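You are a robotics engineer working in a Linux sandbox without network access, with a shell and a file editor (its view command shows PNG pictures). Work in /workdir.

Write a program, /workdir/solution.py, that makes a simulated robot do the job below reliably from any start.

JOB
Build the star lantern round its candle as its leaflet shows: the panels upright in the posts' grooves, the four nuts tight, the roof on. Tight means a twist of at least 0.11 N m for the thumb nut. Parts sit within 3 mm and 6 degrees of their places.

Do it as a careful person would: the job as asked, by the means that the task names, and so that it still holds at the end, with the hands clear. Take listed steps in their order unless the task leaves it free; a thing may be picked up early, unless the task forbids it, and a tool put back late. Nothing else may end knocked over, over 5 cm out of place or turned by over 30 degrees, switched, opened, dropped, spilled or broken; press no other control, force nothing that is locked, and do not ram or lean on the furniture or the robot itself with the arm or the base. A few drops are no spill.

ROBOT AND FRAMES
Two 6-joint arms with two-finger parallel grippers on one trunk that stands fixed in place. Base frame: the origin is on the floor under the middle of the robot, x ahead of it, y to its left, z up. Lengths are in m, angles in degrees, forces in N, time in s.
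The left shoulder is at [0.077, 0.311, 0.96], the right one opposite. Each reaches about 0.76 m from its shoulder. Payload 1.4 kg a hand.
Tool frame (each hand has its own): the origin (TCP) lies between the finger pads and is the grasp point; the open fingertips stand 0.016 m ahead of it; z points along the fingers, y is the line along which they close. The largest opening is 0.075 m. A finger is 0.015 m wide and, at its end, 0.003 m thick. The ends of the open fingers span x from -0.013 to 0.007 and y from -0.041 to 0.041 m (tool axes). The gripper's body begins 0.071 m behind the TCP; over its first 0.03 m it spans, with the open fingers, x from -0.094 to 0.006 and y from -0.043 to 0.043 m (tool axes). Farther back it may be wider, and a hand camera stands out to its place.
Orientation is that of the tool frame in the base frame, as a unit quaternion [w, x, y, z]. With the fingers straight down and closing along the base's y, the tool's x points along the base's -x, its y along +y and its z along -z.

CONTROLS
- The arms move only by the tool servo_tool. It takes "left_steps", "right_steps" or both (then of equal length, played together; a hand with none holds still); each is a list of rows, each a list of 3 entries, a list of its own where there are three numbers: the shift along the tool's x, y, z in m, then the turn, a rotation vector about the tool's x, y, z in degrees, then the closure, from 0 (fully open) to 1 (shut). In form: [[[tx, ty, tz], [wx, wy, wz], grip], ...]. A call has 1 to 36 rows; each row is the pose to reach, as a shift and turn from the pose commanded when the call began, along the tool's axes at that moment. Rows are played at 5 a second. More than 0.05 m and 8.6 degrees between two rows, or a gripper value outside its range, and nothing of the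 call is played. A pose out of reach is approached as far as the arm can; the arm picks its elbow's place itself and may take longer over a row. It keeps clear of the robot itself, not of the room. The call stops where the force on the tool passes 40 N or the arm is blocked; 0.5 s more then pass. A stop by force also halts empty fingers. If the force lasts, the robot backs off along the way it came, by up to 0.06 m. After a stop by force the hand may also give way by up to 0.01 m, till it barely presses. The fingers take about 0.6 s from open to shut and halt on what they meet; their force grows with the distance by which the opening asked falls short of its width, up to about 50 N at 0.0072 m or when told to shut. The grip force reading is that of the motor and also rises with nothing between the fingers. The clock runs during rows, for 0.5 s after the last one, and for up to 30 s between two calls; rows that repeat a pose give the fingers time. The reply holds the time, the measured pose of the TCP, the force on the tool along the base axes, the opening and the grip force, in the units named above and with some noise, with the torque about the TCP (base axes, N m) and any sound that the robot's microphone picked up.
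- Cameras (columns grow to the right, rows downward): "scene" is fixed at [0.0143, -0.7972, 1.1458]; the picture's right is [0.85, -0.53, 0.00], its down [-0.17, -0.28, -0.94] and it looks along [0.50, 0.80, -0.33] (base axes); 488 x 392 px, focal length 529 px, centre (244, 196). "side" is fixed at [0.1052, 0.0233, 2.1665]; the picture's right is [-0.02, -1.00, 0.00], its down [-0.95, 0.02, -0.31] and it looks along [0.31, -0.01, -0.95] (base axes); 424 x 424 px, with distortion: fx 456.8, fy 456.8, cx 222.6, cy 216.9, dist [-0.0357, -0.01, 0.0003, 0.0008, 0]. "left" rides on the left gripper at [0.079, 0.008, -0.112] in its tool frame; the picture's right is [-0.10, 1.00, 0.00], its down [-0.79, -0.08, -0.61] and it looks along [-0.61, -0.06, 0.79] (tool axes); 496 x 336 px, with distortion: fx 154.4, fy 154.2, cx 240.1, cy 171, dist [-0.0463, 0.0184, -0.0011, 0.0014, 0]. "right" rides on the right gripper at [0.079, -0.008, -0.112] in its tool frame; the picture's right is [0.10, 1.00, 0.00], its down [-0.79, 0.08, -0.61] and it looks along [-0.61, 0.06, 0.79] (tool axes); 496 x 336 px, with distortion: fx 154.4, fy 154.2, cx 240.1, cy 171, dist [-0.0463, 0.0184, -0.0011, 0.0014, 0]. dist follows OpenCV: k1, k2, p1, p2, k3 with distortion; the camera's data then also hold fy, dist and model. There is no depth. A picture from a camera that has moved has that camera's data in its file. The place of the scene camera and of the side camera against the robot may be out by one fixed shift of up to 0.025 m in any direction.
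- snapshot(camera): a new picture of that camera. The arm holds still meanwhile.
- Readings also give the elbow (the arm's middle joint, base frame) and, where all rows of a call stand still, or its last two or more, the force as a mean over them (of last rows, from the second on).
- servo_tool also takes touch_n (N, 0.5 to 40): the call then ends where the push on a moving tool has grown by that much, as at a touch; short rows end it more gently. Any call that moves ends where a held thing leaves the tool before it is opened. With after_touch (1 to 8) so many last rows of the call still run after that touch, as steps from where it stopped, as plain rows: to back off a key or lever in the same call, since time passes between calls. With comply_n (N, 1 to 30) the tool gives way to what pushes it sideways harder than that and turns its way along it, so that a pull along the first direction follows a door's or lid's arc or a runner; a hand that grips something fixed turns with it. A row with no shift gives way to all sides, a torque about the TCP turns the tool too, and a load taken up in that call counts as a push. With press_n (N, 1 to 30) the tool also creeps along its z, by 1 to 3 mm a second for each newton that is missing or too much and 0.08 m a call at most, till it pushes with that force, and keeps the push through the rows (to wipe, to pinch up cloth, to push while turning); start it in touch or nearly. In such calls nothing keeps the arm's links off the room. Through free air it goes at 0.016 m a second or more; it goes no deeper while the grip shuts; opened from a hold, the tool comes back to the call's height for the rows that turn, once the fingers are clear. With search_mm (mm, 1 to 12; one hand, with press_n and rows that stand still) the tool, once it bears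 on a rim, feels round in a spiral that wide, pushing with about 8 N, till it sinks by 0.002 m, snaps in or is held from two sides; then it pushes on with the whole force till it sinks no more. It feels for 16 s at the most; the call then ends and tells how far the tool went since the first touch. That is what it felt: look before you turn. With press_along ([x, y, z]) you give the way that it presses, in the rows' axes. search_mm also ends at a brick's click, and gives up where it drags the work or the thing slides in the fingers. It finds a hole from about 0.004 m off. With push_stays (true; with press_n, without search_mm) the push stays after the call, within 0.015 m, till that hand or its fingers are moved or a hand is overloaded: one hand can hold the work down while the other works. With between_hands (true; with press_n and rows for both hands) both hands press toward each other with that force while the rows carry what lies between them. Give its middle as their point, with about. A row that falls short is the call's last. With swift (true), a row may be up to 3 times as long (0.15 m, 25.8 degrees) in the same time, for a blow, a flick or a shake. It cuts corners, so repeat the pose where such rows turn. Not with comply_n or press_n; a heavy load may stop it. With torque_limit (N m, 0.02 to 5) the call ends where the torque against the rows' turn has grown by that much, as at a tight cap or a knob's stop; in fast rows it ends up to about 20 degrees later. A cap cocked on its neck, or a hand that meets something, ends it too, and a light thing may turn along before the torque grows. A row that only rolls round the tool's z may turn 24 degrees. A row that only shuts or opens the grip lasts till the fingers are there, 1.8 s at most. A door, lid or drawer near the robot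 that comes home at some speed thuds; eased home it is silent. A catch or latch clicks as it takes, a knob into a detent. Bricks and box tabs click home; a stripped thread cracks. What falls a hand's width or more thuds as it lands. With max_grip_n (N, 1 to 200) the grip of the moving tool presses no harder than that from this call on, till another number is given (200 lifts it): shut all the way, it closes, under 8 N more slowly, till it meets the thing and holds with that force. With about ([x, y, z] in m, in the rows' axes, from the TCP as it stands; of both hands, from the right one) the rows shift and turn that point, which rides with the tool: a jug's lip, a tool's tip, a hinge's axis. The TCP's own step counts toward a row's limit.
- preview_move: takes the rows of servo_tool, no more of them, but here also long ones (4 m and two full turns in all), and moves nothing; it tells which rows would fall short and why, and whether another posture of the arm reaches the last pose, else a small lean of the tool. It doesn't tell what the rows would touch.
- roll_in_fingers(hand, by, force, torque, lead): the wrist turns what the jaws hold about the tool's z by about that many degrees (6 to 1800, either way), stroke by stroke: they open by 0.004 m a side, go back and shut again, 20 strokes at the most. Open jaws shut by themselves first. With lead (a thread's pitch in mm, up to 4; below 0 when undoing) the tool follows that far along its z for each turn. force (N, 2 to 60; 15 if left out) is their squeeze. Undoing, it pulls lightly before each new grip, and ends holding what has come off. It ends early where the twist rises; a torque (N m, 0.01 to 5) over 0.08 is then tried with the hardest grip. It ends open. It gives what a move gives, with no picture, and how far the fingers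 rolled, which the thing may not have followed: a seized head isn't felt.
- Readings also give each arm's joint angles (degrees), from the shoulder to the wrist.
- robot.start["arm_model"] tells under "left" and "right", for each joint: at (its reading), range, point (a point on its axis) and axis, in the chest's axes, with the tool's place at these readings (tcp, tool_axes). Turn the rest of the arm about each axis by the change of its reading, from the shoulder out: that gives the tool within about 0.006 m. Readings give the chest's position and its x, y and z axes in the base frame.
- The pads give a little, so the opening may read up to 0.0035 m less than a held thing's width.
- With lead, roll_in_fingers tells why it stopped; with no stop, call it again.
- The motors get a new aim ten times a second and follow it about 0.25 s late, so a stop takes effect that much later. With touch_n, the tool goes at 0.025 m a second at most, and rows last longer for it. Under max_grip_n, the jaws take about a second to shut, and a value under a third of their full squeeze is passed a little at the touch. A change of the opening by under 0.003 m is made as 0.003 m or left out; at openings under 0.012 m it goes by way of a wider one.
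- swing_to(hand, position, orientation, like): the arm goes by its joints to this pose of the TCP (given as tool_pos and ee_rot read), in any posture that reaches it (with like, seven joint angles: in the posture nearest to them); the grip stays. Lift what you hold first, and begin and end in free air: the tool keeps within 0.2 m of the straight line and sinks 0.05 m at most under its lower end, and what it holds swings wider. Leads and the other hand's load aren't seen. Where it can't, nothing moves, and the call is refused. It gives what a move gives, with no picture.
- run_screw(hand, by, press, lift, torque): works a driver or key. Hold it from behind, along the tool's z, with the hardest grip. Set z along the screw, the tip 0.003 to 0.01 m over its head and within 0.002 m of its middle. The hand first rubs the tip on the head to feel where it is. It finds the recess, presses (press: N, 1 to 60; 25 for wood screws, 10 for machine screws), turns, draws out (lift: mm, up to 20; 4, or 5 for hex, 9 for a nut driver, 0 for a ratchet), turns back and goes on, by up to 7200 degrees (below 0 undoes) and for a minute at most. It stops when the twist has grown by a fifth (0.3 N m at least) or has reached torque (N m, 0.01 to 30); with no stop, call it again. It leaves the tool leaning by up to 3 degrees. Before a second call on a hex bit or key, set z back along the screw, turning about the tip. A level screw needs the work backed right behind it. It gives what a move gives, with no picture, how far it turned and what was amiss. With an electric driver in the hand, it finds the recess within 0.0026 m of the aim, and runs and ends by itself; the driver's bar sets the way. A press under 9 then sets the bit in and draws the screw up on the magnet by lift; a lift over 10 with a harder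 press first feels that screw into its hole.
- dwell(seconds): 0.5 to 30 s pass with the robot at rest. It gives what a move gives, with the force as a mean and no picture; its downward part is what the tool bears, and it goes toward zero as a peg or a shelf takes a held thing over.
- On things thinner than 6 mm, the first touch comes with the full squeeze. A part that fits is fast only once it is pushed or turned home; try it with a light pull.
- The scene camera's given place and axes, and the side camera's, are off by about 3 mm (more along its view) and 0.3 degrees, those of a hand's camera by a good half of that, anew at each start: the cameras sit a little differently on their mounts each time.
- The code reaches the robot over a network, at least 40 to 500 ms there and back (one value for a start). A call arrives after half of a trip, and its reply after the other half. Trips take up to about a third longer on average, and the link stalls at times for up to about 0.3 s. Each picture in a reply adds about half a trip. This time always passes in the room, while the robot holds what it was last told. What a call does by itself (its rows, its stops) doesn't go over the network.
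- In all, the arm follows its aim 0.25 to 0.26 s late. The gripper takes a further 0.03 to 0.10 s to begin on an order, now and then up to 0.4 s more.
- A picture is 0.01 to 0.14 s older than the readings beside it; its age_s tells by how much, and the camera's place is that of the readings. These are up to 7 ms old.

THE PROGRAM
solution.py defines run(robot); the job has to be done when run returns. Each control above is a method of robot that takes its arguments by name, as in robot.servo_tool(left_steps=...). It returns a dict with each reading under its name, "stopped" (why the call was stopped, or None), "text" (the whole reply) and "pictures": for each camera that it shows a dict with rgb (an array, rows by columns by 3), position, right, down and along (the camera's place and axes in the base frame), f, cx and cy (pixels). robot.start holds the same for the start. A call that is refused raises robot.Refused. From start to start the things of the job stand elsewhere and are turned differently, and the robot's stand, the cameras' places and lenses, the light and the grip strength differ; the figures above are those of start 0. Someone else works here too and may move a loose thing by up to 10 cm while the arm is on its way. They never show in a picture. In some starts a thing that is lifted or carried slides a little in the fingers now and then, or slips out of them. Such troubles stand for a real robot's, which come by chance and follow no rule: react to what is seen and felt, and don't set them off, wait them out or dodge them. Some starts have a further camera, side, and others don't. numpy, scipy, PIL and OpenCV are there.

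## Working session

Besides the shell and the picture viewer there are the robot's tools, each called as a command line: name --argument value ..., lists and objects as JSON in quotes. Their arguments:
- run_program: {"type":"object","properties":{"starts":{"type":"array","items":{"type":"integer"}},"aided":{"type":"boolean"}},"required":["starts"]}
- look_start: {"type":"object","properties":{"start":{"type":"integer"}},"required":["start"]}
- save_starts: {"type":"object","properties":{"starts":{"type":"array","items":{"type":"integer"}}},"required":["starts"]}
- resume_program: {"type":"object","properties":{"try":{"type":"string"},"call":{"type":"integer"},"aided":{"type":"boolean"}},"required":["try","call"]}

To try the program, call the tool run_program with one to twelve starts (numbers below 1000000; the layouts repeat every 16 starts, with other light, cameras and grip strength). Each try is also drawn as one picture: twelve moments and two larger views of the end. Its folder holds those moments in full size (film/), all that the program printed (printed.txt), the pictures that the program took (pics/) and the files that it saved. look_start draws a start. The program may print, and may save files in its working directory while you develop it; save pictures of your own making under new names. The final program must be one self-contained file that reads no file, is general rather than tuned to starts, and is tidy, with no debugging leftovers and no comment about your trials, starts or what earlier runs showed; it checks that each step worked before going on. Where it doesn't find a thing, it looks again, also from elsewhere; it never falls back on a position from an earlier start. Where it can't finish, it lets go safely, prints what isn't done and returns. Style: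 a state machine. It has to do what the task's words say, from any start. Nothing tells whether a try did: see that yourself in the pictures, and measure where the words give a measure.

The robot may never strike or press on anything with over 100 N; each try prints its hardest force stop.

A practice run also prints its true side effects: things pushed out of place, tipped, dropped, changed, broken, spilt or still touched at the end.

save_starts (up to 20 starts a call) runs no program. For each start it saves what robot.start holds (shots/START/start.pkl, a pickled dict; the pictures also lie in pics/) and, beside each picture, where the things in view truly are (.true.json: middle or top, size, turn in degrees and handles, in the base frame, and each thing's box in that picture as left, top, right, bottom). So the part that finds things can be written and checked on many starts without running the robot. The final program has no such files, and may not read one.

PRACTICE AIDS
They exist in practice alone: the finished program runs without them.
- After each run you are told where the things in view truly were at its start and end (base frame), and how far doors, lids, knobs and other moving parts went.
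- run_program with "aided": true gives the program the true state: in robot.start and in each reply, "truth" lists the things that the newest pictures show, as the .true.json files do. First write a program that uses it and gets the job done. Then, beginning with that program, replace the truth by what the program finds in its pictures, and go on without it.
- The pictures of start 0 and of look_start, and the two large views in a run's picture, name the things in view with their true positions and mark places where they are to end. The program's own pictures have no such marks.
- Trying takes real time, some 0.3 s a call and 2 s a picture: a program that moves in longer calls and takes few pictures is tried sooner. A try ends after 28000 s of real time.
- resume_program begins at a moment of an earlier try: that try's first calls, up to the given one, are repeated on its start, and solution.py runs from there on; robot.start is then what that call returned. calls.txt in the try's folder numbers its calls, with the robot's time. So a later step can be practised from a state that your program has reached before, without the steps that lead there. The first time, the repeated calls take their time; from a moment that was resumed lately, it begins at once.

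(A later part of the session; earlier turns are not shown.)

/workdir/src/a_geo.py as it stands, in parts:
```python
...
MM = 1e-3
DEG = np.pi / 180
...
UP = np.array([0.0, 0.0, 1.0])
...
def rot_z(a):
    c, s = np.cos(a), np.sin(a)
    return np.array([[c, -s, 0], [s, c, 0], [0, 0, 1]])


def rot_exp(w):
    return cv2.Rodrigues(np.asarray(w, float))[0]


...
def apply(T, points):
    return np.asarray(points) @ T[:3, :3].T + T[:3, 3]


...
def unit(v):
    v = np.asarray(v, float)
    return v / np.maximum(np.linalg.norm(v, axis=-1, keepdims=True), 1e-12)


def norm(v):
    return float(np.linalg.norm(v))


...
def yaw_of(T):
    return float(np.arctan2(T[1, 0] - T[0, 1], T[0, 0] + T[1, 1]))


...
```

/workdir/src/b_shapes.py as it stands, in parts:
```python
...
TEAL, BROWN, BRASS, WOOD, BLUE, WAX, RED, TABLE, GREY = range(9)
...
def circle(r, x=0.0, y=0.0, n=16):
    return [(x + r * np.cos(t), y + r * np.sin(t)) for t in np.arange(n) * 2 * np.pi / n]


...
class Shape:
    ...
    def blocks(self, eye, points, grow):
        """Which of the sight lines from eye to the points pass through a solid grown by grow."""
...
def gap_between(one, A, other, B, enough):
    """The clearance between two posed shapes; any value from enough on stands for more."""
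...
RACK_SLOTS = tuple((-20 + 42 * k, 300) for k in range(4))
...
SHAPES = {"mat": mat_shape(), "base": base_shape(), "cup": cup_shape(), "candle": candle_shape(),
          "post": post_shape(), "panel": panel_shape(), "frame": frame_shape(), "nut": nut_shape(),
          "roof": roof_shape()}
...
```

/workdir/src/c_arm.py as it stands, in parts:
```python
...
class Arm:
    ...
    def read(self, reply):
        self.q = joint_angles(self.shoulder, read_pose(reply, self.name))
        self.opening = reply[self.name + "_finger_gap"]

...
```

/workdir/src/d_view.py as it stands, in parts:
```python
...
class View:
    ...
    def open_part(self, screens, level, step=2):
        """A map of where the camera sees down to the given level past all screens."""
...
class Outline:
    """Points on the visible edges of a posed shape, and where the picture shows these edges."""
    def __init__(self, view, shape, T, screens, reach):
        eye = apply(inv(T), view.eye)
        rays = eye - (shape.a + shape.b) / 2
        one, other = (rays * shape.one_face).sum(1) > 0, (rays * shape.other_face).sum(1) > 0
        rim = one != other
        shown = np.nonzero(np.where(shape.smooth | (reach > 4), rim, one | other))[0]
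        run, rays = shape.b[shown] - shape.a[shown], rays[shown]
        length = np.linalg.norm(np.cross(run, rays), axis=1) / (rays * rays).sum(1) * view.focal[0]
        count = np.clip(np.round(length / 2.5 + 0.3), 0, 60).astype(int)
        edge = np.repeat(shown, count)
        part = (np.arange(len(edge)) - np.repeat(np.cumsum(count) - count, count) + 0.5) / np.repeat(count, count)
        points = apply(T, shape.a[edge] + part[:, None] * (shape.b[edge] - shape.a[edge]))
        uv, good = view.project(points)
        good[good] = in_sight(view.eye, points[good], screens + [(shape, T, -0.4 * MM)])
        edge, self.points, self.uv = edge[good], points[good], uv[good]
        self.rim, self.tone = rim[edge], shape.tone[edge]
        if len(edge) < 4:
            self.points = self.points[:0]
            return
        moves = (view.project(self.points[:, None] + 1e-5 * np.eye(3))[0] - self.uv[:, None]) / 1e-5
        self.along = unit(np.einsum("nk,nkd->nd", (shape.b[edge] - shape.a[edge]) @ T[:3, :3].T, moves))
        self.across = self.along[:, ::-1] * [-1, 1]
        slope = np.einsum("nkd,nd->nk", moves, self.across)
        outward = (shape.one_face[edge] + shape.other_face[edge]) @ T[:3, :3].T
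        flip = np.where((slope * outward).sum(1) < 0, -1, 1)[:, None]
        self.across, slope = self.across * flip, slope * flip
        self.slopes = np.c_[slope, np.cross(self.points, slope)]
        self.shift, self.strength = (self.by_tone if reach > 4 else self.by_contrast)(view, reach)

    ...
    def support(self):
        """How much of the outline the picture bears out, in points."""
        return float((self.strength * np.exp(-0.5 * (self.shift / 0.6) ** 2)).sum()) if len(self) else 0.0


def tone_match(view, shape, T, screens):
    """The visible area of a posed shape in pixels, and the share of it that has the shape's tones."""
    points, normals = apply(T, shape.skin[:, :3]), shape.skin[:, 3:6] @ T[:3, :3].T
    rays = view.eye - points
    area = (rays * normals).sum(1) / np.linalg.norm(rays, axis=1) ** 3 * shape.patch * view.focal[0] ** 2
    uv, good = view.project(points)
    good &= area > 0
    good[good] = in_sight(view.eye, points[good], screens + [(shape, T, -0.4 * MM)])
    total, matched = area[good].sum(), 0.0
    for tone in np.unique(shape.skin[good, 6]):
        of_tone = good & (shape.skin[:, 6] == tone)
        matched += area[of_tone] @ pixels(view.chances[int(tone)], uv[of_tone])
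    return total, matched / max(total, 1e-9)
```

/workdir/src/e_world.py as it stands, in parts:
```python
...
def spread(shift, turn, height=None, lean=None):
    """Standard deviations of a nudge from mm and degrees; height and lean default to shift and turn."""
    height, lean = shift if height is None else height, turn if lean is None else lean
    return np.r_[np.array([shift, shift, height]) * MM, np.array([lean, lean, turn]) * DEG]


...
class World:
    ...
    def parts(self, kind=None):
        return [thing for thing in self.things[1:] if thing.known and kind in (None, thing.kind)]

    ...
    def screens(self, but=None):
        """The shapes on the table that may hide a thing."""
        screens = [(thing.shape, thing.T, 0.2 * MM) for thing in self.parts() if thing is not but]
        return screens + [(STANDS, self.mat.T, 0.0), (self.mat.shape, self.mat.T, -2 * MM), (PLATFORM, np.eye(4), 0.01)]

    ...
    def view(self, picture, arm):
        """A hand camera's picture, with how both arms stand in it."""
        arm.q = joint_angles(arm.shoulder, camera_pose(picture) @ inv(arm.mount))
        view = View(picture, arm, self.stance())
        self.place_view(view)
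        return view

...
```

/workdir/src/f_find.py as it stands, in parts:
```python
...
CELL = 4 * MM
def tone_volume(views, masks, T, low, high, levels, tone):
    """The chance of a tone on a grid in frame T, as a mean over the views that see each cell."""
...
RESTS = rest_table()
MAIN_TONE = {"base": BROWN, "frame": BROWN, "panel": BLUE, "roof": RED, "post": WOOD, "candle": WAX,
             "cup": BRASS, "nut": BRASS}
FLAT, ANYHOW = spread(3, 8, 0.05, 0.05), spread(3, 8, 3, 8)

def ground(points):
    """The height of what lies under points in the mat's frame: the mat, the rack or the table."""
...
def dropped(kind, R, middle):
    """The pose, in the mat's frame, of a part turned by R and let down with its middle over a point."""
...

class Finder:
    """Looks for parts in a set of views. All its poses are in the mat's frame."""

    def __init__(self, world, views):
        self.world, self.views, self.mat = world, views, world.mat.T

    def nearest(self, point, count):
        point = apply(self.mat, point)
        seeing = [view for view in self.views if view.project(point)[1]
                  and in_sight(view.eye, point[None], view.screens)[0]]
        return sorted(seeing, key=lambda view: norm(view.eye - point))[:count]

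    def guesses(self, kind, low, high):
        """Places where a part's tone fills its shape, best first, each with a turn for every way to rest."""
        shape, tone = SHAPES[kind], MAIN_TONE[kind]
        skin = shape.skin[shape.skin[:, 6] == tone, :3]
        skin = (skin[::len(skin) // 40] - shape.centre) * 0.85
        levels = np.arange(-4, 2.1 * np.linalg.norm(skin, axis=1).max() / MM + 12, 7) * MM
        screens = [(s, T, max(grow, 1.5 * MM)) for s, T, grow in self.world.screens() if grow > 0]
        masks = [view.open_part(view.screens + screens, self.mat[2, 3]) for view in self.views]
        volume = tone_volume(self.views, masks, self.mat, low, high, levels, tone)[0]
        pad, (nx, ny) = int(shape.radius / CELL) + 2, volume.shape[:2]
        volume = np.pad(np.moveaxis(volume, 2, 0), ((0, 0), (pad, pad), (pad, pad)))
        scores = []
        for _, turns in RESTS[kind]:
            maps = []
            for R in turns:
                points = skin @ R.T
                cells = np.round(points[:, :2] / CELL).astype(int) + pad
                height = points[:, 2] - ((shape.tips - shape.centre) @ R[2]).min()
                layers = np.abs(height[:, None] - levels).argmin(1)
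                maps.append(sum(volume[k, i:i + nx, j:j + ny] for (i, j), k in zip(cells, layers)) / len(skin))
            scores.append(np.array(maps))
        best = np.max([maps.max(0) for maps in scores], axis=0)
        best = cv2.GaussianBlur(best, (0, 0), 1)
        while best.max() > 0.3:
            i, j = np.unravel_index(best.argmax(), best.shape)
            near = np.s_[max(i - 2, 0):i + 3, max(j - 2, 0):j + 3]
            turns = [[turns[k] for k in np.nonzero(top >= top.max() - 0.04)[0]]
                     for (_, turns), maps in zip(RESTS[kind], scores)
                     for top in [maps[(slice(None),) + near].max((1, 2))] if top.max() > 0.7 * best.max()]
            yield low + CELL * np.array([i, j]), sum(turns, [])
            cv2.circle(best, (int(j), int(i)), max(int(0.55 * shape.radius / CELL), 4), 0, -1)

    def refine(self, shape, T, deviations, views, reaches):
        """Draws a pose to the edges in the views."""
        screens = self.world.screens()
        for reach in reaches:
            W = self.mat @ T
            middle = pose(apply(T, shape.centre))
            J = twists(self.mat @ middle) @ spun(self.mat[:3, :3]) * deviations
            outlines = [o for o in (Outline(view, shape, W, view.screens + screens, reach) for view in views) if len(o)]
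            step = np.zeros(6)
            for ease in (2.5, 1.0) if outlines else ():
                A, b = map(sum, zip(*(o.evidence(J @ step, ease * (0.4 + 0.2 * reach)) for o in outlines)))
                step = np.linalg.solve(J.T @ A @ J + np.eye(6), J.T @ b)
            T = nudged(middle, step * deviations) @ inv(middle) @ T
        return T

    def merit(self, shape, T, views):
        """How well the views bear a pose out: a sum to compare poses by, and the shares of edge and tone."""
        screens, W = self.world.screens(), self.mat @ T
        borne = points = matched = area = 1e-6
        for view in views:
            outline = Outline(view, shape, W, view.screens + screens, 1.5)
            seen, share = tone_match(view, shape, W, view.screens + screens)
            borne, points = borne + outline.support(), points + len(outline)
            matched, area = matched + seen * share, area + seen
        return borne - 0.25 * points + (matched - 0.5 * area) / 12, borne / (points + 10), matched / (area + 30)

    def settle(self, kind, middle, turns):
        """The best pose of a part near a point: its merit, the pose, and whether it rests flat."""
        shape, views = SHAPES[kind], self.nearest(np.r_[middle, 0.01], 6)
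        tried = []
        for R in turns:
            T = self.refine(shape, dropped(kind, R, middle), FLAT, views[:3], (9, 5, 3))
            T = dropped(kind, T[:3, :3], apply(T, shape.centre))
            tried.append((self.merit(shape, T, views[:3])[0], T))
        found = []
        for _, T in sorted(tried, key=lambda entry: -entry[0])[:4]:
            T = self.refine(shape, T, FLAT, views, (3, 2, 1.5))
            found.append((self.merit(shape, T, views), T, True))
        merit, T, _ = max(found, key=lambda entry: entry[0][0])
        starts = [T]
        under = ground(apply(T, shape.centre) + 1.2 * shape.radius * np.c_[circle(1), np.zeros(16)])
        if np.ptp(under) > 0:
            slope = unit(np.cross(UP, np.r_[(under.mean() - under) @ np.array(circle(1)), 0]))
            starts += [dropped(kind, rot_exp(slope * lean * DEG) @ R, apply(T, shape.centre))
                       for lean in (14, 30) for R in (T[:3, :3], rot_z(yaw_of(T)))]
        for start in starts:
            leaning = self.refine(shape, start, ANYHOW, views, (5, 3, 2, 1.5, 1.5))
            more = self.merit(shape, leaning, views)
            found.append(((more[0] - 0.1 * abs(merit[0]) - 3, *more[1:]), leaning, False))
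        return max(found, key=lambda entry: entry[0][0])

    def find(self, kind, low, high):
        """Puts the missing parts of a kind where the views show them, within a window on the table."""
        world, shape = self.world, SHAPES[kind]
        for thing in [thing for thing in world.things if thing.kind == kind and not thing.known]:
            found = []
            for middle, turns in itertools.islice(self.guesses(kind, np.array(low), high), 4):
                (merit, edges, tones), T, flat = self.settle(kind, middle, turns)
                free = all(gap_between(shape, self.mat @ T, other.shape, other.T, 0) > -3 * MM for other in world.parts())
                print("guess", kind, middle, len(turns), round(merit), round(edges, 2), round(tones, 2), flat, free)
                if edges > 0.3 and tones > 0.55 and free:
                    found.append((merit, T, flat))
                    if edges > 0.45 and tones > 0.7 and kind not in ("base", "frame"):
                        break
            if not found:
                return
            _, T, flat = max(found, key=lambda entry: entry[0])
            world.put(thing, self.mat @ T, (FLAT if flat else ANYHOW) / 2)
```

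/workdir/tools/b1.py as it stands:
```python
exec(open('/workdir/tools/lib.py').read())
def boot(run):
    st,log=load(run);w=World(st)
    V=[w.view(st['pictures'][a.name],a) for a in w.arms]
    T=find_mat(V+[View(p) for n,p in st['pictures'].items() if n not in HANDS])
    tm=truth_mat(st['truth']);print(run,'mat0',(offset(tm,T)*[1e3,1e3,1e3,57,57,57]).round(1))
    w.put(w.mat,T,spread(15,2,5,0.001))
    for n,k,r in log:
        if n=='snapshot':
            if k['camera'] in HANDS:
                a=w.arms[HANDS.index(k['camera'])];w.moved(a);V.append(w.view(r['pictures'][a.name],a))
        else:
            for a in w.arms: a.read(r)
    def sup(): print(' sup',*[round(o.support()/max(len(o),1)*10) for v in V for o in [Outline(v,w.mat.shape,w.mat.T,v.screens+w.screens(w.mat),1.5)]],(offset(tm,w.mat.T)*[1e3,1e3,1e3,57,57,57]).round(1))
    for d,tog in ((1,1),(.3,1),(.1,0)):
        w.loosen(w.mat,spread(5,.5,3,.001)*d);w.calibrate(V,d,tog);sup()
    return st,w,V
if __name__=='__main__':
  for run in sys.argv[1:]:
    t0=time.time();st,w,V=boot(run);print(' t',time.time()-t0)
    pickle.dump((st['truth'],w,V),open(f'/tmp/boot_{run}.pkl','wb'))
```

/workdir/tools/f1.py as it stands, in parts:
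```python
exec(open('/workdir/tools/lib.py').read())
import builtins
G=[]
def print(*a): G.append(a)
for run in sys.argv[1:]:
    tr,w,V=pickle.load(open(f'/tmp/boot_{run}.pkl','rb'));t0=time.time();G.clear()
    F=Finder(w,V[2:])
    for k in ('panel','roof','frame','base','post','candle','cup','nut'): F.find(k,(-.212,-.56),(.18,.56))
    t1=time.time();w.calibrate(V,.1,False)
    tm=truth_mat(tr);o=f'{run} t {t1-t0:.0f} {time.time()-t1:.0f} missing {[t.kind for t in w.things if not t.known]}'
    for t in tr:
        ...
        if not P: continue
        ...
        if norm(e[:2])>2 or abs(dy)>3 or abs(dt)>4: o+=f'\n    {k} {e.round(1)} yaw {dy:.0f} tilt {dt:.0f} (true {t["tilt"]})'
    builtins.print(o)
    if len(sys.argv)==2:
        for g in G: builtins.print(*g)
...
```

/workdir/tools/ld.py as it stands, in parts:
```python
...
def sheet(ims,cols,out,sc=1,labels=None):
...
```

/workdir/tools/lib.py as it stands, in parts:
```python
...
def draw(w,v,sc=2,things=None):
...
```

```bash
cd /workdir && python - <<'EOF'
p='src/f_find.py';s=open(p).read()
a=s.index("    def guesses(");b=s.index("    def refine(")
s=s[:a]+'''    def guesses(self, kind, low, high):
        """Places where a part's tone fills its shape and no more, best first, with the turns that may fit."""
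        if kind == "panel":
            yield from ((np.array(slot) * MM, [rot_z(np.pi / 2)]) for slot in RACK_SLOTS
                        if (low < np.array(slot) * MM).all() and (np.array(slot) * MM < high).all())
        shape, tone = SHAPES[kind], MAIN_TONE[kind]
        levels = np.arange(-4, 2 * shape.radius / MM, 7) * MM
        masks = [self.mask(view, tone) for view in self.views]
        volume = tone_volume(self.views, masks, self.mat, low, high, levels, tone)[0]
        pad, (nx, ny) = int(shape.radius / CELL) + 5, volume.shape[:2]
        volume = np.pad(np.moveaxis(volume, 2, 0), ((0, 0), (pad, pad), (pad, pad)))
        turns, scores = [], []
        for rest, yaws in RESTS[kind]:
            inside, beside = probes(shape, tone, rest)
            for R in yaws:
                means = []
                for points in (inside, beside):
                    cells = np.round((points @ (R @ rest.T).T)[:, :2] / CELL).astype(int) + pad
                    layers = np.abs(points[:, 2:] - levels).argmin(1)
                    means.append(sum(volume[k, i:i + nx, j:j + ny] for (i, j), k in zip(cells, layers)) / len(points))
                turns.append(R)
                scores.append(cv2.dilate(means[0] - 0.7 * means[1], None))
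        best = cv2.GaussianBlur(np.max(scores, axis=0), (0, 0), 1)
        for _ in range(6):
            i, j = np.unravel_index(best.argmax(), best.shape)
            if best[i, j] < 0.2:
                return
            here = np.array([score[i, j] for score in scores])
            yield low + CELL * np.array([i, j]), [R for R, score in zip(turns, here) if score > 0.8 * here.max() - 0.05]
            cv2.circle(best, (int(j), int(i)), max(int(0.4 * shape.radius / CELL), 4), 0, -1)

    def mask(self, view, tone):
        """Where a view may show something new. Wood can be told only against the mat."""
        known = [(thing.shape, thing.T, 1.5 * MM) for thing in self.world.parts()]
        mask = view.open_part(view.screens + known, self.mat[2, 3])
        if tone == WOOD:
            mask *= 1 - view.open_part([(SHAPES["mat"], self.mat, -2 * MM)], self.mat[2, 3] - 0.01)
        return mask

'''+s[b:]
s=s.replace('''class Finder:''','''def probes(shape, tone, R):
    """Points within and just beside a shape that is turned by R, from the ground under its middle."""
    skin = shape.skin[shape.skin[:, 6] == tone, :3]
    inside = (skin[::len(skin) // 40] - shape.centre) @ R.T * 0.85
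    ring = inside + 9 * MM * np.c_[np.resize(circle(1, n=7), (len(inside), 2)), np.zeros(len(inside))]
    ring = np.vstack([ring, inside + (unit(inside * [1, 1, 0]) * 0.15 * shape.radius + 0.8 * (ring - inside))])
    ring = ring[~shape.blocks(shape.centre + 10 * R[2], ring @ R + shape.centre - 0.1 * R[2], 3 * MM)]
    foot = UP * ((shape.tips - shape.centre) @ R[2]).min()
    return inside - foot, ring - foot


class Finder:''')
a=s.index("    def find(")
s=s[:a]+'''    def find(self, kind, low, high):
        """Puts the missing parts of a kind where the views show them, within a window on the table."""
        world, shape = self.world, SHAPES[kind]
        for middle, turns in self.guesses(kind, np.array(low), np.array(high)):
            missing = [thing for thing in world.things if thing.kind == kind and not thing.known]
            if not missing:
                return
            if any(norm(apply(other.T, other.shape.centre)[:2] - apply(self.mat, np.r_[middle, 0])[:2]) < 0.013
                   for other in world.parts()):
                continue
            (merit, edges, tones), T, flat = self.settle(kind, middle, turns)
            free = all(gap_between(shape, self.mat @ T, other.shape, other.T, 0) > -3 * MM for other in world.parts())
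            print("guess", kind, middle, len(turns), round(merit), round(edges, 2), round(tones, 2), flat, free)
            if edges > 0.28 and tones > 0.55 and free:
                world.put(missing[0], self.mat @ T, (FLAT if flat else ANYHOW) / 2)
'''
open(p,'w').write(s)
p='tools/f1.py';s=open(p).read()
s=s.replace("'frame','base'","'base','frame'")
s+='''    if len(sys.argv)==2: sheet([draw(w,V[i]) for i in (2,7,13,15)],2,'view/a.png')
'''
open(p,'w').write(s)
EOF
export OMP_NUM_THREADS=1 OPENBLAS_NUM_THREADS=1; python -m cProfile -s tottime tools/f1.py 006_start16 | head -60
```

```text
         782251 function calls (767644 primitive calls) in 0.878 seconds

   Ordered by: internal time

   ncalls  tottime  percall  cumtime  percall filename:lineno(function)
     5442    0.070    0.000    0.102    0.000 _index_tricks_impl.py:344(__getitem__)
      363    0.049    0.000    0.049    0.000 {built-in method marshal.loads}
    64/61    0.045    0.001    0.050    0.001 {built-in method _imp.create_dynamic}
       15    0.045    0.003    0.203    0.014 b_shapes.py:66(close)
       46    0.023    0.001    0.023    0.001 {built-in method builtins.compile}
    90335    0.017    0.000    0.018    0.000 {built-in method builtins.isinstance}
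    64/27    0.015    0.000    0.330    0.012 {built-in method _imp.exec_dynamic}
    71934    0.014    0.000    0.014    0.000 {method 'append' of 'list' objects}
  697/111    0.012    0.000    0.030    0.000 _parser.py:511(_parse)
    32042    0.012    0.000    0.012    0.000 {built-in method numpy.array}
      846    0.012    0.000    0.043    0.000 <frozen importlib._bootstrap_external>:1621(find_spec)
  591/553    0.012    0.000    0.047    0.000 {built-in method builtins.__build_class__}
      363    0.012    0.000    0.062    0.000 <frozen importlib._bootstrap_external>:779(_compile_bytecode)
     2043    0.011    0.000    0.011    0.000 {built-in method posix.stat}
      717    0.011    0.000    0.011    0.000 {method 'read' of '_io.BufferedReader' objects}
      602    0.010    0.000    0.034    0.000 numeric.py:1556(cross)
73929/72614    0.010    0.000    0.011    0.000 {built-in method builtins.len}
      718    0.010    0.000    0.010    0.000 {built-in method _io.open_code}
      239    0.010    0.000    0.010    0.000 {built-in method builtins.eval}
     3100    0.010    0.000    0.017    0.000 _linalg.py:2623(norm)
     3788    0.009    0.000    0.014    0.000 numeric.py:1420(normalize_axis_tuple)
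      575    0.009    0.000    0.015    0.000 function_base.py:26(linspace)
     1854    0.009    0.000    0.017    0.000 _docscrape.py:67(read_to_condition)
     1894    0.008    0.000    0.026    0.000 numeric.py:1482(moveaxis)
 1285/111    0.008    0.000    0.018    0.000 _compiler.py:37(_compile)
     3878    0.007    0.000    0.007    0.000 {method 'reduce' of 'numpy.ufunc' objects}
     4493    0.006    0.000    0.011    0.000 <frozen importlib._bootstrap_external>:131(_path_join)
      124    0.006    0.000    0.011    0.000 inspect.py:900(cleandoc)
    385/1    0.005    0.000    0.879    0.879 {built-in method builtins.exec}
     1408    0.005    0.000    0.012    0.000 _docscrape.py:168(_is_at_section)
    13539    0.005    0.000    0.006    0.000 {built-in method builtins.getattr}
       54    0.005    0.000    0.005    0.000 {built-in method posix.listdir}
     1908    0.005    0.000    0.016    0.000 a_geo.py:78(unit)
 4017/103    0.005    0.000    0.011    0.000 copy.py:119(deepcopy)
        1    0.005    0.005    0.005    0.005 numbers.py:292(Rational)
      770    0.005    0.000    0.015    0.000 <frozen importlib._bootstrap>:304(acquire)
      364    0.005    0.000    0.105    0.000 <frozen importlib._bootstrap_external>:1090(get_code)
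     8681    0.005    0.000    0.005    0.000 {method 'join' of 'str' objects}
      467    0.005    0.000    0.058    0.000 <frozen importlib._bootstrap>:1240(_find_spec)
     1600    0.005    0.000    0.005    0.000 {method 'sub' of 're.Pattern' objects}
      977    0.005    0.000    0.005    0.000 {method 'findall' of 're.Pattern' objects}
       56    0.004    0.000    1.802    0.032 __init__.py:1(<module>)
2289/2226    0.004    0.000    0.006    0.000 {built-in method __new__ of type object at 0x7feb093d9c40}
    470/6    0.004    0.000    0.601    0.100 <frozen importlib._bootstrap>:1349(_find_and_load)
     9947    0.004    0.000    0.005    0.000 _parser.py:167(__getitem__)
    20007    0.003    0.000    0.003    0.000 {method 'strip' of 'str' objects}
      237    0.003    0.000    0.009    0.000 typing.py:260(_collect_type_parameters)
    13321    0.003    0.000    0.003    0.000 {method 'rstrip' of 'str' objects}
6201/5589    0.003    0.000    0.168    0.000 {built-in method builtins.hasattr}
    16426    0.003    0.000    0.003    0.000 {method 'startswith' of 'str' objects}
      728    0.003    0.000    0.009    0.000 <frozen importlib._bootstrap_external>:509(cache_from_source)
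      457    0.003    0.000    0.004    0.000 _compiler.py:241(_optimize_charset)
  1105/14    0.003    0.000    0.595    0.043 <frozen importlib._bootstrap>:480(_call_with_frames_removed)
      977    0.003    0.000    0.015    0.000 textwrap.py:419(dedent)
    469/6    0.003    0.000    0.600    0.100 <frozen importlib._bootstrap>:1304(_find_and_load_unlocked)
```

```bash
cd /workdir && export OMP_NUM_THREADS=1 OPENBLAS_NUM_THREADS=1; python tools/f1.py 006_start16
```

```text
006_start16 t 28 2 missing []
    panel [2.4 1.  0.1] yaw 1 tilt -3 (true 3)
    panel [2.3 0.9 0. ] yaw -0 tilt -3 (true 3)
    panel [ 2.3  0.8 -0. ] yaw -0 tilt -3 (true 3)
guess panel [-0.02  0.3 ] 1 126 0.34 0.75 False True
guess panel [0.022 0.3  ] 1 110 0.32 0.75 True True
guess panel [0.064 0.3  ] 1 109 0.32 0.77 True True
guess panel [0.106 0.3  ] 1 94 0.41 0.72 True True
guess roof [-0.104 -0.384] 7 222 0.48 0.88 False True
guess base [ 0.032 -0.112] 9 334 0.29 0.82 True True
guess frame [ 0.08  -0.292] 7 624 0.53 0.91 True True
guess post [-0.02   0.128] 24 107 0.37 0.78 True True
guess post [0.056 0.188] 24 108 0.39 0.75 True True
guess post [-0.02   0.192] 24 109 0.4 0.74 True True
guess post [0.056 0.128] 24 104 0.38 0.74 True True
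guess candle [-0.124  0.348] 19 104 0.48 0.85 True True
guess cup [-0.104 -0.024] 2 89 0.42 0.8 True True
guess nut [-0.096 -0.268] 14 75 0.67 0.84 True True
guess nut [-0.076  0.104] 14 67 0.61 0.79 True True
guess nut [-0.076 -0.088] 14 60 0.58 0.74 True True
guess nut [-0.188 -0.06 ] 14 53 0.58 0.78 False True
```

View /workdir/view/a.png

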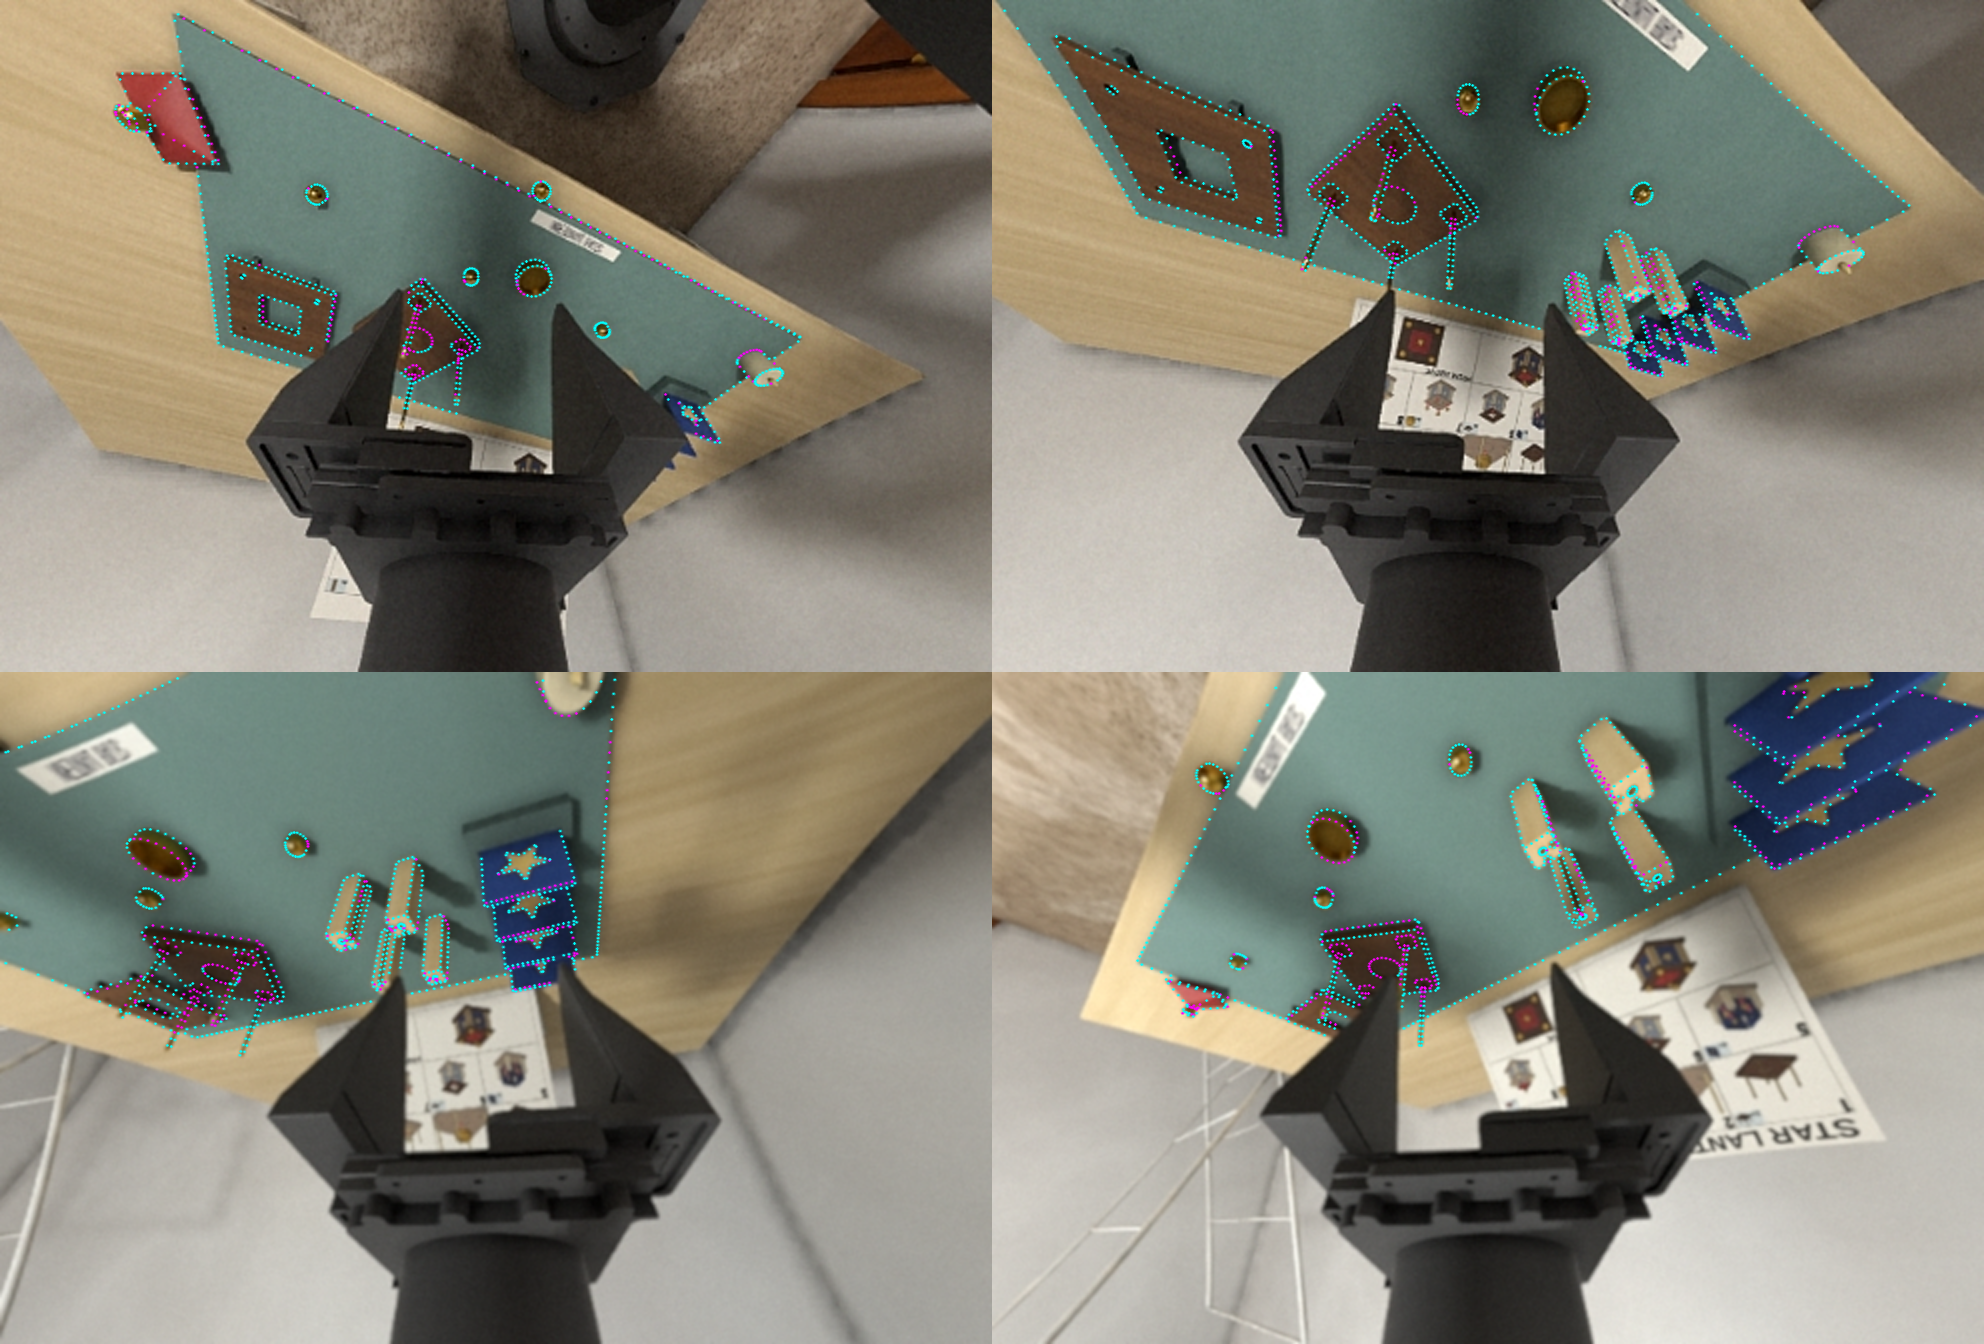

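```bash
cd /workdir && python - <<'EOF'
p='src/d_view.py';s=open(p).read()
s=s.replace('''        """How much of the outline the picture bears out, in points."""
        return float((self.strength * np.exp(-0.5 * (self.shift / 0.6) ** 2)).sum()) if len(self) else 0.0
''','''        """For each point how well the picture bears it out, from 0 to 1."""
        return self.strength * np.exp(-0.5 * (self.shift / 0.6) ** 2)
''')
s=s.replace('''            self.points = self.points[:0]
            return''','''            self.points, self.rim, self.shift, self.strength = self.points[:0], self.rim[:0], np.zeros(0), np.zeros(0)
            return''')
s=s.replace('''def tone_match(''','''def merit(views, shape, T, screens):
    """How well views bear a pose out: a sum to compare poses by, and the shares of its rim and its tone."""
    total = rim = borne = area = matched = 0.0
    for view in views:
        outline = Outline(view, shape, T, view.screens + screens, 1.5)
        support = outline.support()
        seen, share = tone_match(view, shape, T, view.screens + screens)
        total += (support - np.where(outline.rim, 0.3, 0.15)).sum() + seen * (share - 0.5) / 12
        rim, borne = rim + outline.rim.sum(), borne + support[outline.rim].sum()
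        area, matched = area + seen, matched + seen * share
    return total, borne / (rim + 10), matched / (area + 30)


def tone_match(''')
open(p,'w').write(s)
p='src/f_find.py';s=open(p).read()
a=s.index("    def merit(");b=s.index("    def settle(")
s=s[:a]+'''    def merit(self, shape, T, views):
        return merit(views, shape, self.mat @ T, self.world.screens())

'''+s[b:]
a=s.index("    def settle(");b=s.index("    def find(")
s=s[:a]+'''    def settle(self, kind, middle, turns):
        """The best pose of a part near a point: its merits, the pose, and how free it is to shift and lean."""
        shape, views = SHAPES[kind], self.nearest(np.r_[middle, 0.01], 6)
        flat, tried, found = LOOSE if kind == "panel" else FLAT, [], []
        for R in turns:
            T = self.refine(shape, dropped(kind, R, middle), FLAT, views[:3], (8, 3.5))
            T = dropped(kind, T[:3, :3], apply(T, shape.centre))
            tried.append((self.merit(shape, T, views[:3])[0], T))
        for _, T in sorted(tried, key=lambda entry: -entry[0])[:4]:
            T = self.refine(shape, T, flat, views, (3, 2, 1.5))
            found.append((self.merit(shape, T, views), T, flat))
        (best, rim, _), T, _ = max(found, key=lambda entry: entry[0][0])
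        middle, ring = apply(T, shape.centre), np.c_[circle(1), np.zeros(16)]
        under = ground(middle + 1.2 * shape.radius * ring)
        starts = [T] * (rim < 0.45)
        if np.ptp(under) > 0 and kind not in ("panel", "frame", "base"):
            slope = unit(np.cross(UP, (under.mean() - under) @ ring))
            starts = [T] + [dropped(kind, rot_exp(slope * lean * DEG) @ R, middle)
                            for lean in (14, 30) for R in (T[:3, :3], rot_z(yaw_of(T)))]
        for start in starts:
            T = self.refine(shape, start, ANYHOW, views, (5, 3, 2, 1.5, 1.5))
            total, *shares = self.merit(shape, T, views)
            found.append(((total - 0.1 * abs(best) - 3, *shares), T, ANYHOW))
        return max(found, key=lambda entry: entry[0][0])

'''+s[b:]
s=s.replace("FLAT, ANYHOW = spread(3, 8, 0.05, 0.05), spread(3, 8, 3, 8)","FLAT, LOOSE, ANYHOW = spread(3, 8, 0.05, 0.05), spread(3, 8, 0.3, 4), spread(3, 8, 3, 8)")
s=s.replace("(merit, edges, tones), T, flat = self.settle","(total, edges, tones), T, doubt = self.settle").replace("round(merit)","round(total)").replace("2), flat, free)","2), doubt is FLAT, free)").replace("(FLAT if flat else ANYHOW) / 2","doubt / 2")
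s=s.replace("score > 0.8 * here.max() - 0.05","score > 0.85 * here.max() - 0.04")
open(p,'w').write(s)
p='tools/f1.py';s=open(p).read()
s=s.replace("    builtins.print(o)","    builtins.print(o,'\\n   ',*[f'{g[1][:3]}:{g[5]:.2f}/{g[6]:.2f}'[:-1].replace('0.','') for g in G])")
open(p,'w').write(s)
p='tools/lib.py';s=open(p).read()
open(p,'w').write(s)
EOF
sed -i 's/o.support()/o.support().sum()/' tools/b1.py
export OMP_NUM_THREADS=1 OPENBLAS_NUM_THREADS=1; cd runs; R=($(ls -d 006*)); cd ..; python tools/f1.py ${R[@]:0:6} > /tmp/o1 & python tools/f1.py ${R[@]:6} > /tmp/o2; wait; cat /tmp/o1 /tmp/o2
```

```text
Traceback (most recent call last):
  File "/workdir/tools/f1.py", line 8, in <module>
    for k in ('panel','roof','base','frame','post','candle','cup','nut'): F.find(k,(-.212,-.56),(.18,.56))
                                                                          ~~~~~~^^^^^^^^^^^^^^^^^^^^^^^^^^
  File "/workdir/src/f_find.py", line 192, in find
    (total, edges, tones), T, doubt = self.settle(kind, middle, turns)
                                      ~~~~~~~~~~~^^^^^^^^^^^^^^^^^^^^^
  File "/workdir/src/f_find.py", line 171, in settle
    starts = [T] * (rim < 0.45)
             ~~~~^~~~~~~~~~~~~~
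TypeError: can't multiply sequence by non-int of type 'numpy.bool'
Traceback (most recent call last):
  File "/workdir/tools/f1.py", line 8, in <module>
    for k in ('panel','roof','base','frame','post','candle','cup','nut'): F.find(k,(-.212,-.56),(.18,.56))
                                                                          ~~~~~~^^^^^^^^^^^^^^^^^^^^^^^^^^
  File "/workdir/src/f_find.py", line 192, in find
    (total, edges, tones), T, doubt = self.settle(kind, middle, turns)
                                      ~~~~~~~~~~~^^^^^^^^^^^^^^^^^^^^^
  File "/workdir/src/f_find.py", line 171, in settle
    starts = [T] * (rim < 0.45)
             ~~~~^~~~~~~~~~~~~~
TypeError: can't multiply sequence by non-int of type 'numpy.bool'
```

```bash
cd /workdir && sed -i 's/starts = \[T\] \* (rim < 0.45)/starts = [T] if rim < 0.45 else []/' src/f_find.py
export OMP_NUM_THREADS=1 OPENBLAS_NUM_THREADS=1; cd runs; R=($(ls -d 006*)); cd ..; python tools/f1.py ${R[@]:0:6} > /tmp/o1 & python tools/f1.py ${R[@]:6} > /tmp/o2; wait; cat /tmp/o1 /tmp/o2
```

```text
006_start16 t 31 3 missing []
    panel [2.3 0.9 0. ] yaw -0 tilt -3 (true 3)
    nut [-1.   0.6 -0. ] yaw 0 tilt 180 (true 0) 
    pan:48/7 pan:45/7 pan:41/7 pan:65/7 roo:65/8 bas:29/8 fra:62/9 pos:43/7 pos:48/7 pos:46/7 pos:47/7 can:52/8 cup:47/8 nut:66/8 nut:61/7 nut:58/7 nut:59/7
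006_start17 t 32 2 missing ['base']
    cup [-3.  -0.2  0. ] yaw 0 tilt 0 (true 0)
    candle [-3.5 -1.   5. ] yaw 0 tilt 0 (true 0)
    post [-2.4 -0.1  0.9] yaw 1 tilt 0 (true 0)
    panel [-2.8  0.1  1.3] yaw 0 tilt -2 (true 3)
    post [-2.2 -0.   0.6] yaw 0 tilt 0 (true 0)
    panel [-2.7  0.8  1.2] yaw -0 tilt -2 (true 3)
    post [-2.3  0.5  0.5] yaw 0 tilt 0 (true 0)
    panel [-2.   1.3  0.9] yaw 0 tilt -2 (true 3)
    post [-2.3  0.6  0.5] yaw 1 tilt 0 (true 0)
    panel [-2.6  1.6  0.8] yaw -0 tilt -2 (true 3)
    nut [-2.4 -1.2  0. ] yaw 0 tilt 0 (true 0)
    nut [-2.4 -1.1  0. ] yaw 0 tilt 0 (true 0) 
    pan:43/7 pan:44/7 pan:39/7 pan:66/7 roo:65/9 bas:27/8 bas:20/6 bas:09/6 bas:05/5 bas:09/6 bas:04/5 fra:61/9 pos:47/7 pos:47/7 pos:48/7 pos:44/7 can:39/7 cup:52/8 nut:57/8 nut:62/8 nut:52/8 nut:70/7
006_start19 t 22 2 missing []
    panel [2.3 0.6 0.9] yaw 0 tilt -2 (true 3)
    panel [2.2 0.4 0.9] yaw 0 tilt -2 (true 3)
    panel [ 2.6 -0.   0.4] yaw -0 tilt -3 (true 3)
    nut [-1.2  1.  -0.1] yaw 0 tilt 180 (true 0) 
    pan:54/7 pan:48/7 pan:48/7 pan:74/7 roo:57/8 bas:28/8 fra:62/9 pos:52/7 pos:48/7 pos:49/7 pos:50/7 can:65/8 cup:47/7 nut:58/8 nut:57/7 nut:62/7 nut:64/7
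006_start20 t 27 2 missing []
    post [-0.6  0.3  0.5] yaw 91 tilt 0 (true 0) 
    pan:48/7 pan:50/7 pan:46/7 pan:65/7 roo:61/9 bas:31/8 fra:55/9 pos:51/7 pos:47/7 pos:47/7 pos:50/7 can:40/8 cup:51/8 nut:50/8 nut:61/8 nut:66/7 nut:63/7
006_start21 t 27 2 missing ['base']
    post [0.4 0.7 0.5] yaw 92 tilt 0 (true 0)
    panel [1.9 1.1 0.5] yaw 1 tilt -1 (true 3)
    nut [0.8 0.3 1.2] yaw 0 tilt -6 (true 35) 
    pan:40/7 pan:40/7 pan:33/7 pan:61/7 roo:64/9 bas:27/8 bas:20/6 bas:11/6 bas:04/5 bas:06/5 bas:09/5 fra:58/9 pos:40/7 pos:42/7 pos:44/7 pos:47/7 can:63/8 cup:51/8 nut:43/8 nut:65/8 nut:57/8 nut:62/8
006_start22 t 24 2 missing []
    cup [0.6 1.  0. ] yaw 0 tilt 180 (true 0)
    nut [-1.   1.1 -0.1] yaw 0 tilt 180 (true 0)
    nut [ 0.5 -1.   0.2] yaw 0 tilt 90 (true 0) 
    pan:57/7 pan:53/7 pan:52/8 pan:77/7 roo:68/9 bas:33/8 fra:63/9 pos:48/7 pos:53/7 pos:51/7 pos:50/6 can:55/8 cup:61/8 nut:63/8 nut:64/8 nut:58/8 nut:62/7
006_start23 t 28 2 missing []
    cup [-3.6  0.7  0. ] yaw 0 tilt 0 (true 0)
    candle [-2.  -0.9  5. ] yaw 0 tilt 0 (true 0)
    post [-2.1 -0.3  0.5] yaw 1 tilt 0 (true 0)
    panel [-2.9  0.   1.6] yaw 0 tilt -2 (true 3)
    post [-2.3 -0.2  0.5] yaw -0 tilt 0 (true 0)
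    panel [-2.5  0.4  1. ] yaw 0 tilt -2 (true 3)
    post [-2.2  0.5  0.5] yaw 0 tilt 0 (true 0)
    panel [-2.3  0.6  0.9] yaw 0 tilt -2 (true 3)
    post [-2.2  0.5  0.5] yaw 0 tilt 0 (true 0)
    panel [-2.   1.   0.8] yaw -0 tilt -3 (true 3) 
    pan:50/7 pan:45/7 pan:46/7 pan:71/7 roo:73/9 bas:31/8 fra:63/9 pos:47/7 pos:52/7 pos:49/7 pos:52/7 can:59/8 cup:56/8 nut:58/8 nut:70/8 nut:69/8 nut:64/8
006_start24 t 34 2 missing ['base']
    panel [2.3 0.6 1. ] yaw -0 tilt -2 (true 3)
    panel [2.7 0.6 0.7] yaw 1 tilt -2 (true 3)
    panel [ 3.  -0.3  0.2] yaw -0 tilt -3 (true 3)
    nut [-0.4 -0.5 -0.1] yaw 0 tilt 180 (true 0)
    nut [-1.2  0.1 -0.1] yaw 0 tilt 180 (true 0) 
    pan:41/7 pan:43/7 pan:36/7 pan:62/7 roo:67/9 bas:25/8 bas:20/6 bas:09/5 bas:05/5 bas:04/6 bas:11/5 fra:65/9 pos:43/7 pos:42/8 pos:42/7 pos:42/7 can:40/7 cup:42/8 nut:67/8 nut:54/7 nut:49/7 nut:52/7
006_start25 t 25 2 missing []
    nut [-0.8  0.6 -0. ] yaw 0 tilt 180 (true 0)
    nut [-0.9 -1.2  0.3] yaw 0 tilt 90 (true 0) 
    pan:48/7 pan:43/7 pan:43/7 pan:65/7 roo:57/8 bas:29/8 fra:58/9 pos:46/7 pos:49/7 pos:48/7 pos:46/7 can:61/8 cup:46/8 nut:58/8 nut:52/7 nut:59/7 nut:50/6
006_start26 t 24 2 missing ['base']
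    post [ 1.  -0.2  0.5] yaw 3 tilt 0 (true 0)
    post [1.  0.1 0.5] yaw 3 tilt 0 (true 0)
    panel [2.5 0.2 0.9] yaw 2 tilt -2 (true 3) 
    pan:51/7 pan:46/7 pan:47/7 pan:71/7 roo:65/8 bas:28/8 bas:18/6 bas:09/5 bas:11/6 bas:09/6 bas:04/4 fra:50/9 pos:46/7 pos:50/7 pos:48/7 pos:48/7 can:56/8 cup:51/8 nut:51/7 nut:57/7 nut:49/6 nut:57/6
006_start27 t 21 2 missing []
    nut [-1.6  0.9  0.3] yaw 0 tilt 90 (true 0) 
    pan:44/7 pan:46/7 pan:44/7 pan:65/7 roo:62/9 bas:30/8 fra:52/9 pos:46/7 pos:48/7 pos:46/7 pos:01/0 pos:46/7 can:57/8 cup:51/8 nut:63/7 nut:67/7 nut:52/7 nut:33/6
006_start34 t 24 2 missing ['candle']
    post [-0.1  0.1  0.5] yaw -4 tilt 0 (true 0) 
    pan:44/7 pan:37/7 pan:36/7 pan:60/7 roo:68/9 bas:29/8 fra:65/9 pos:44/7 pos:44/7 pos:47/7 pos:42/7 can:21/5 can:17/5 can:18/5 can:10/4 can:19/5 cup:45/8 nut:61/7 nut:71/8 nut:68/7 nut:60/7
```

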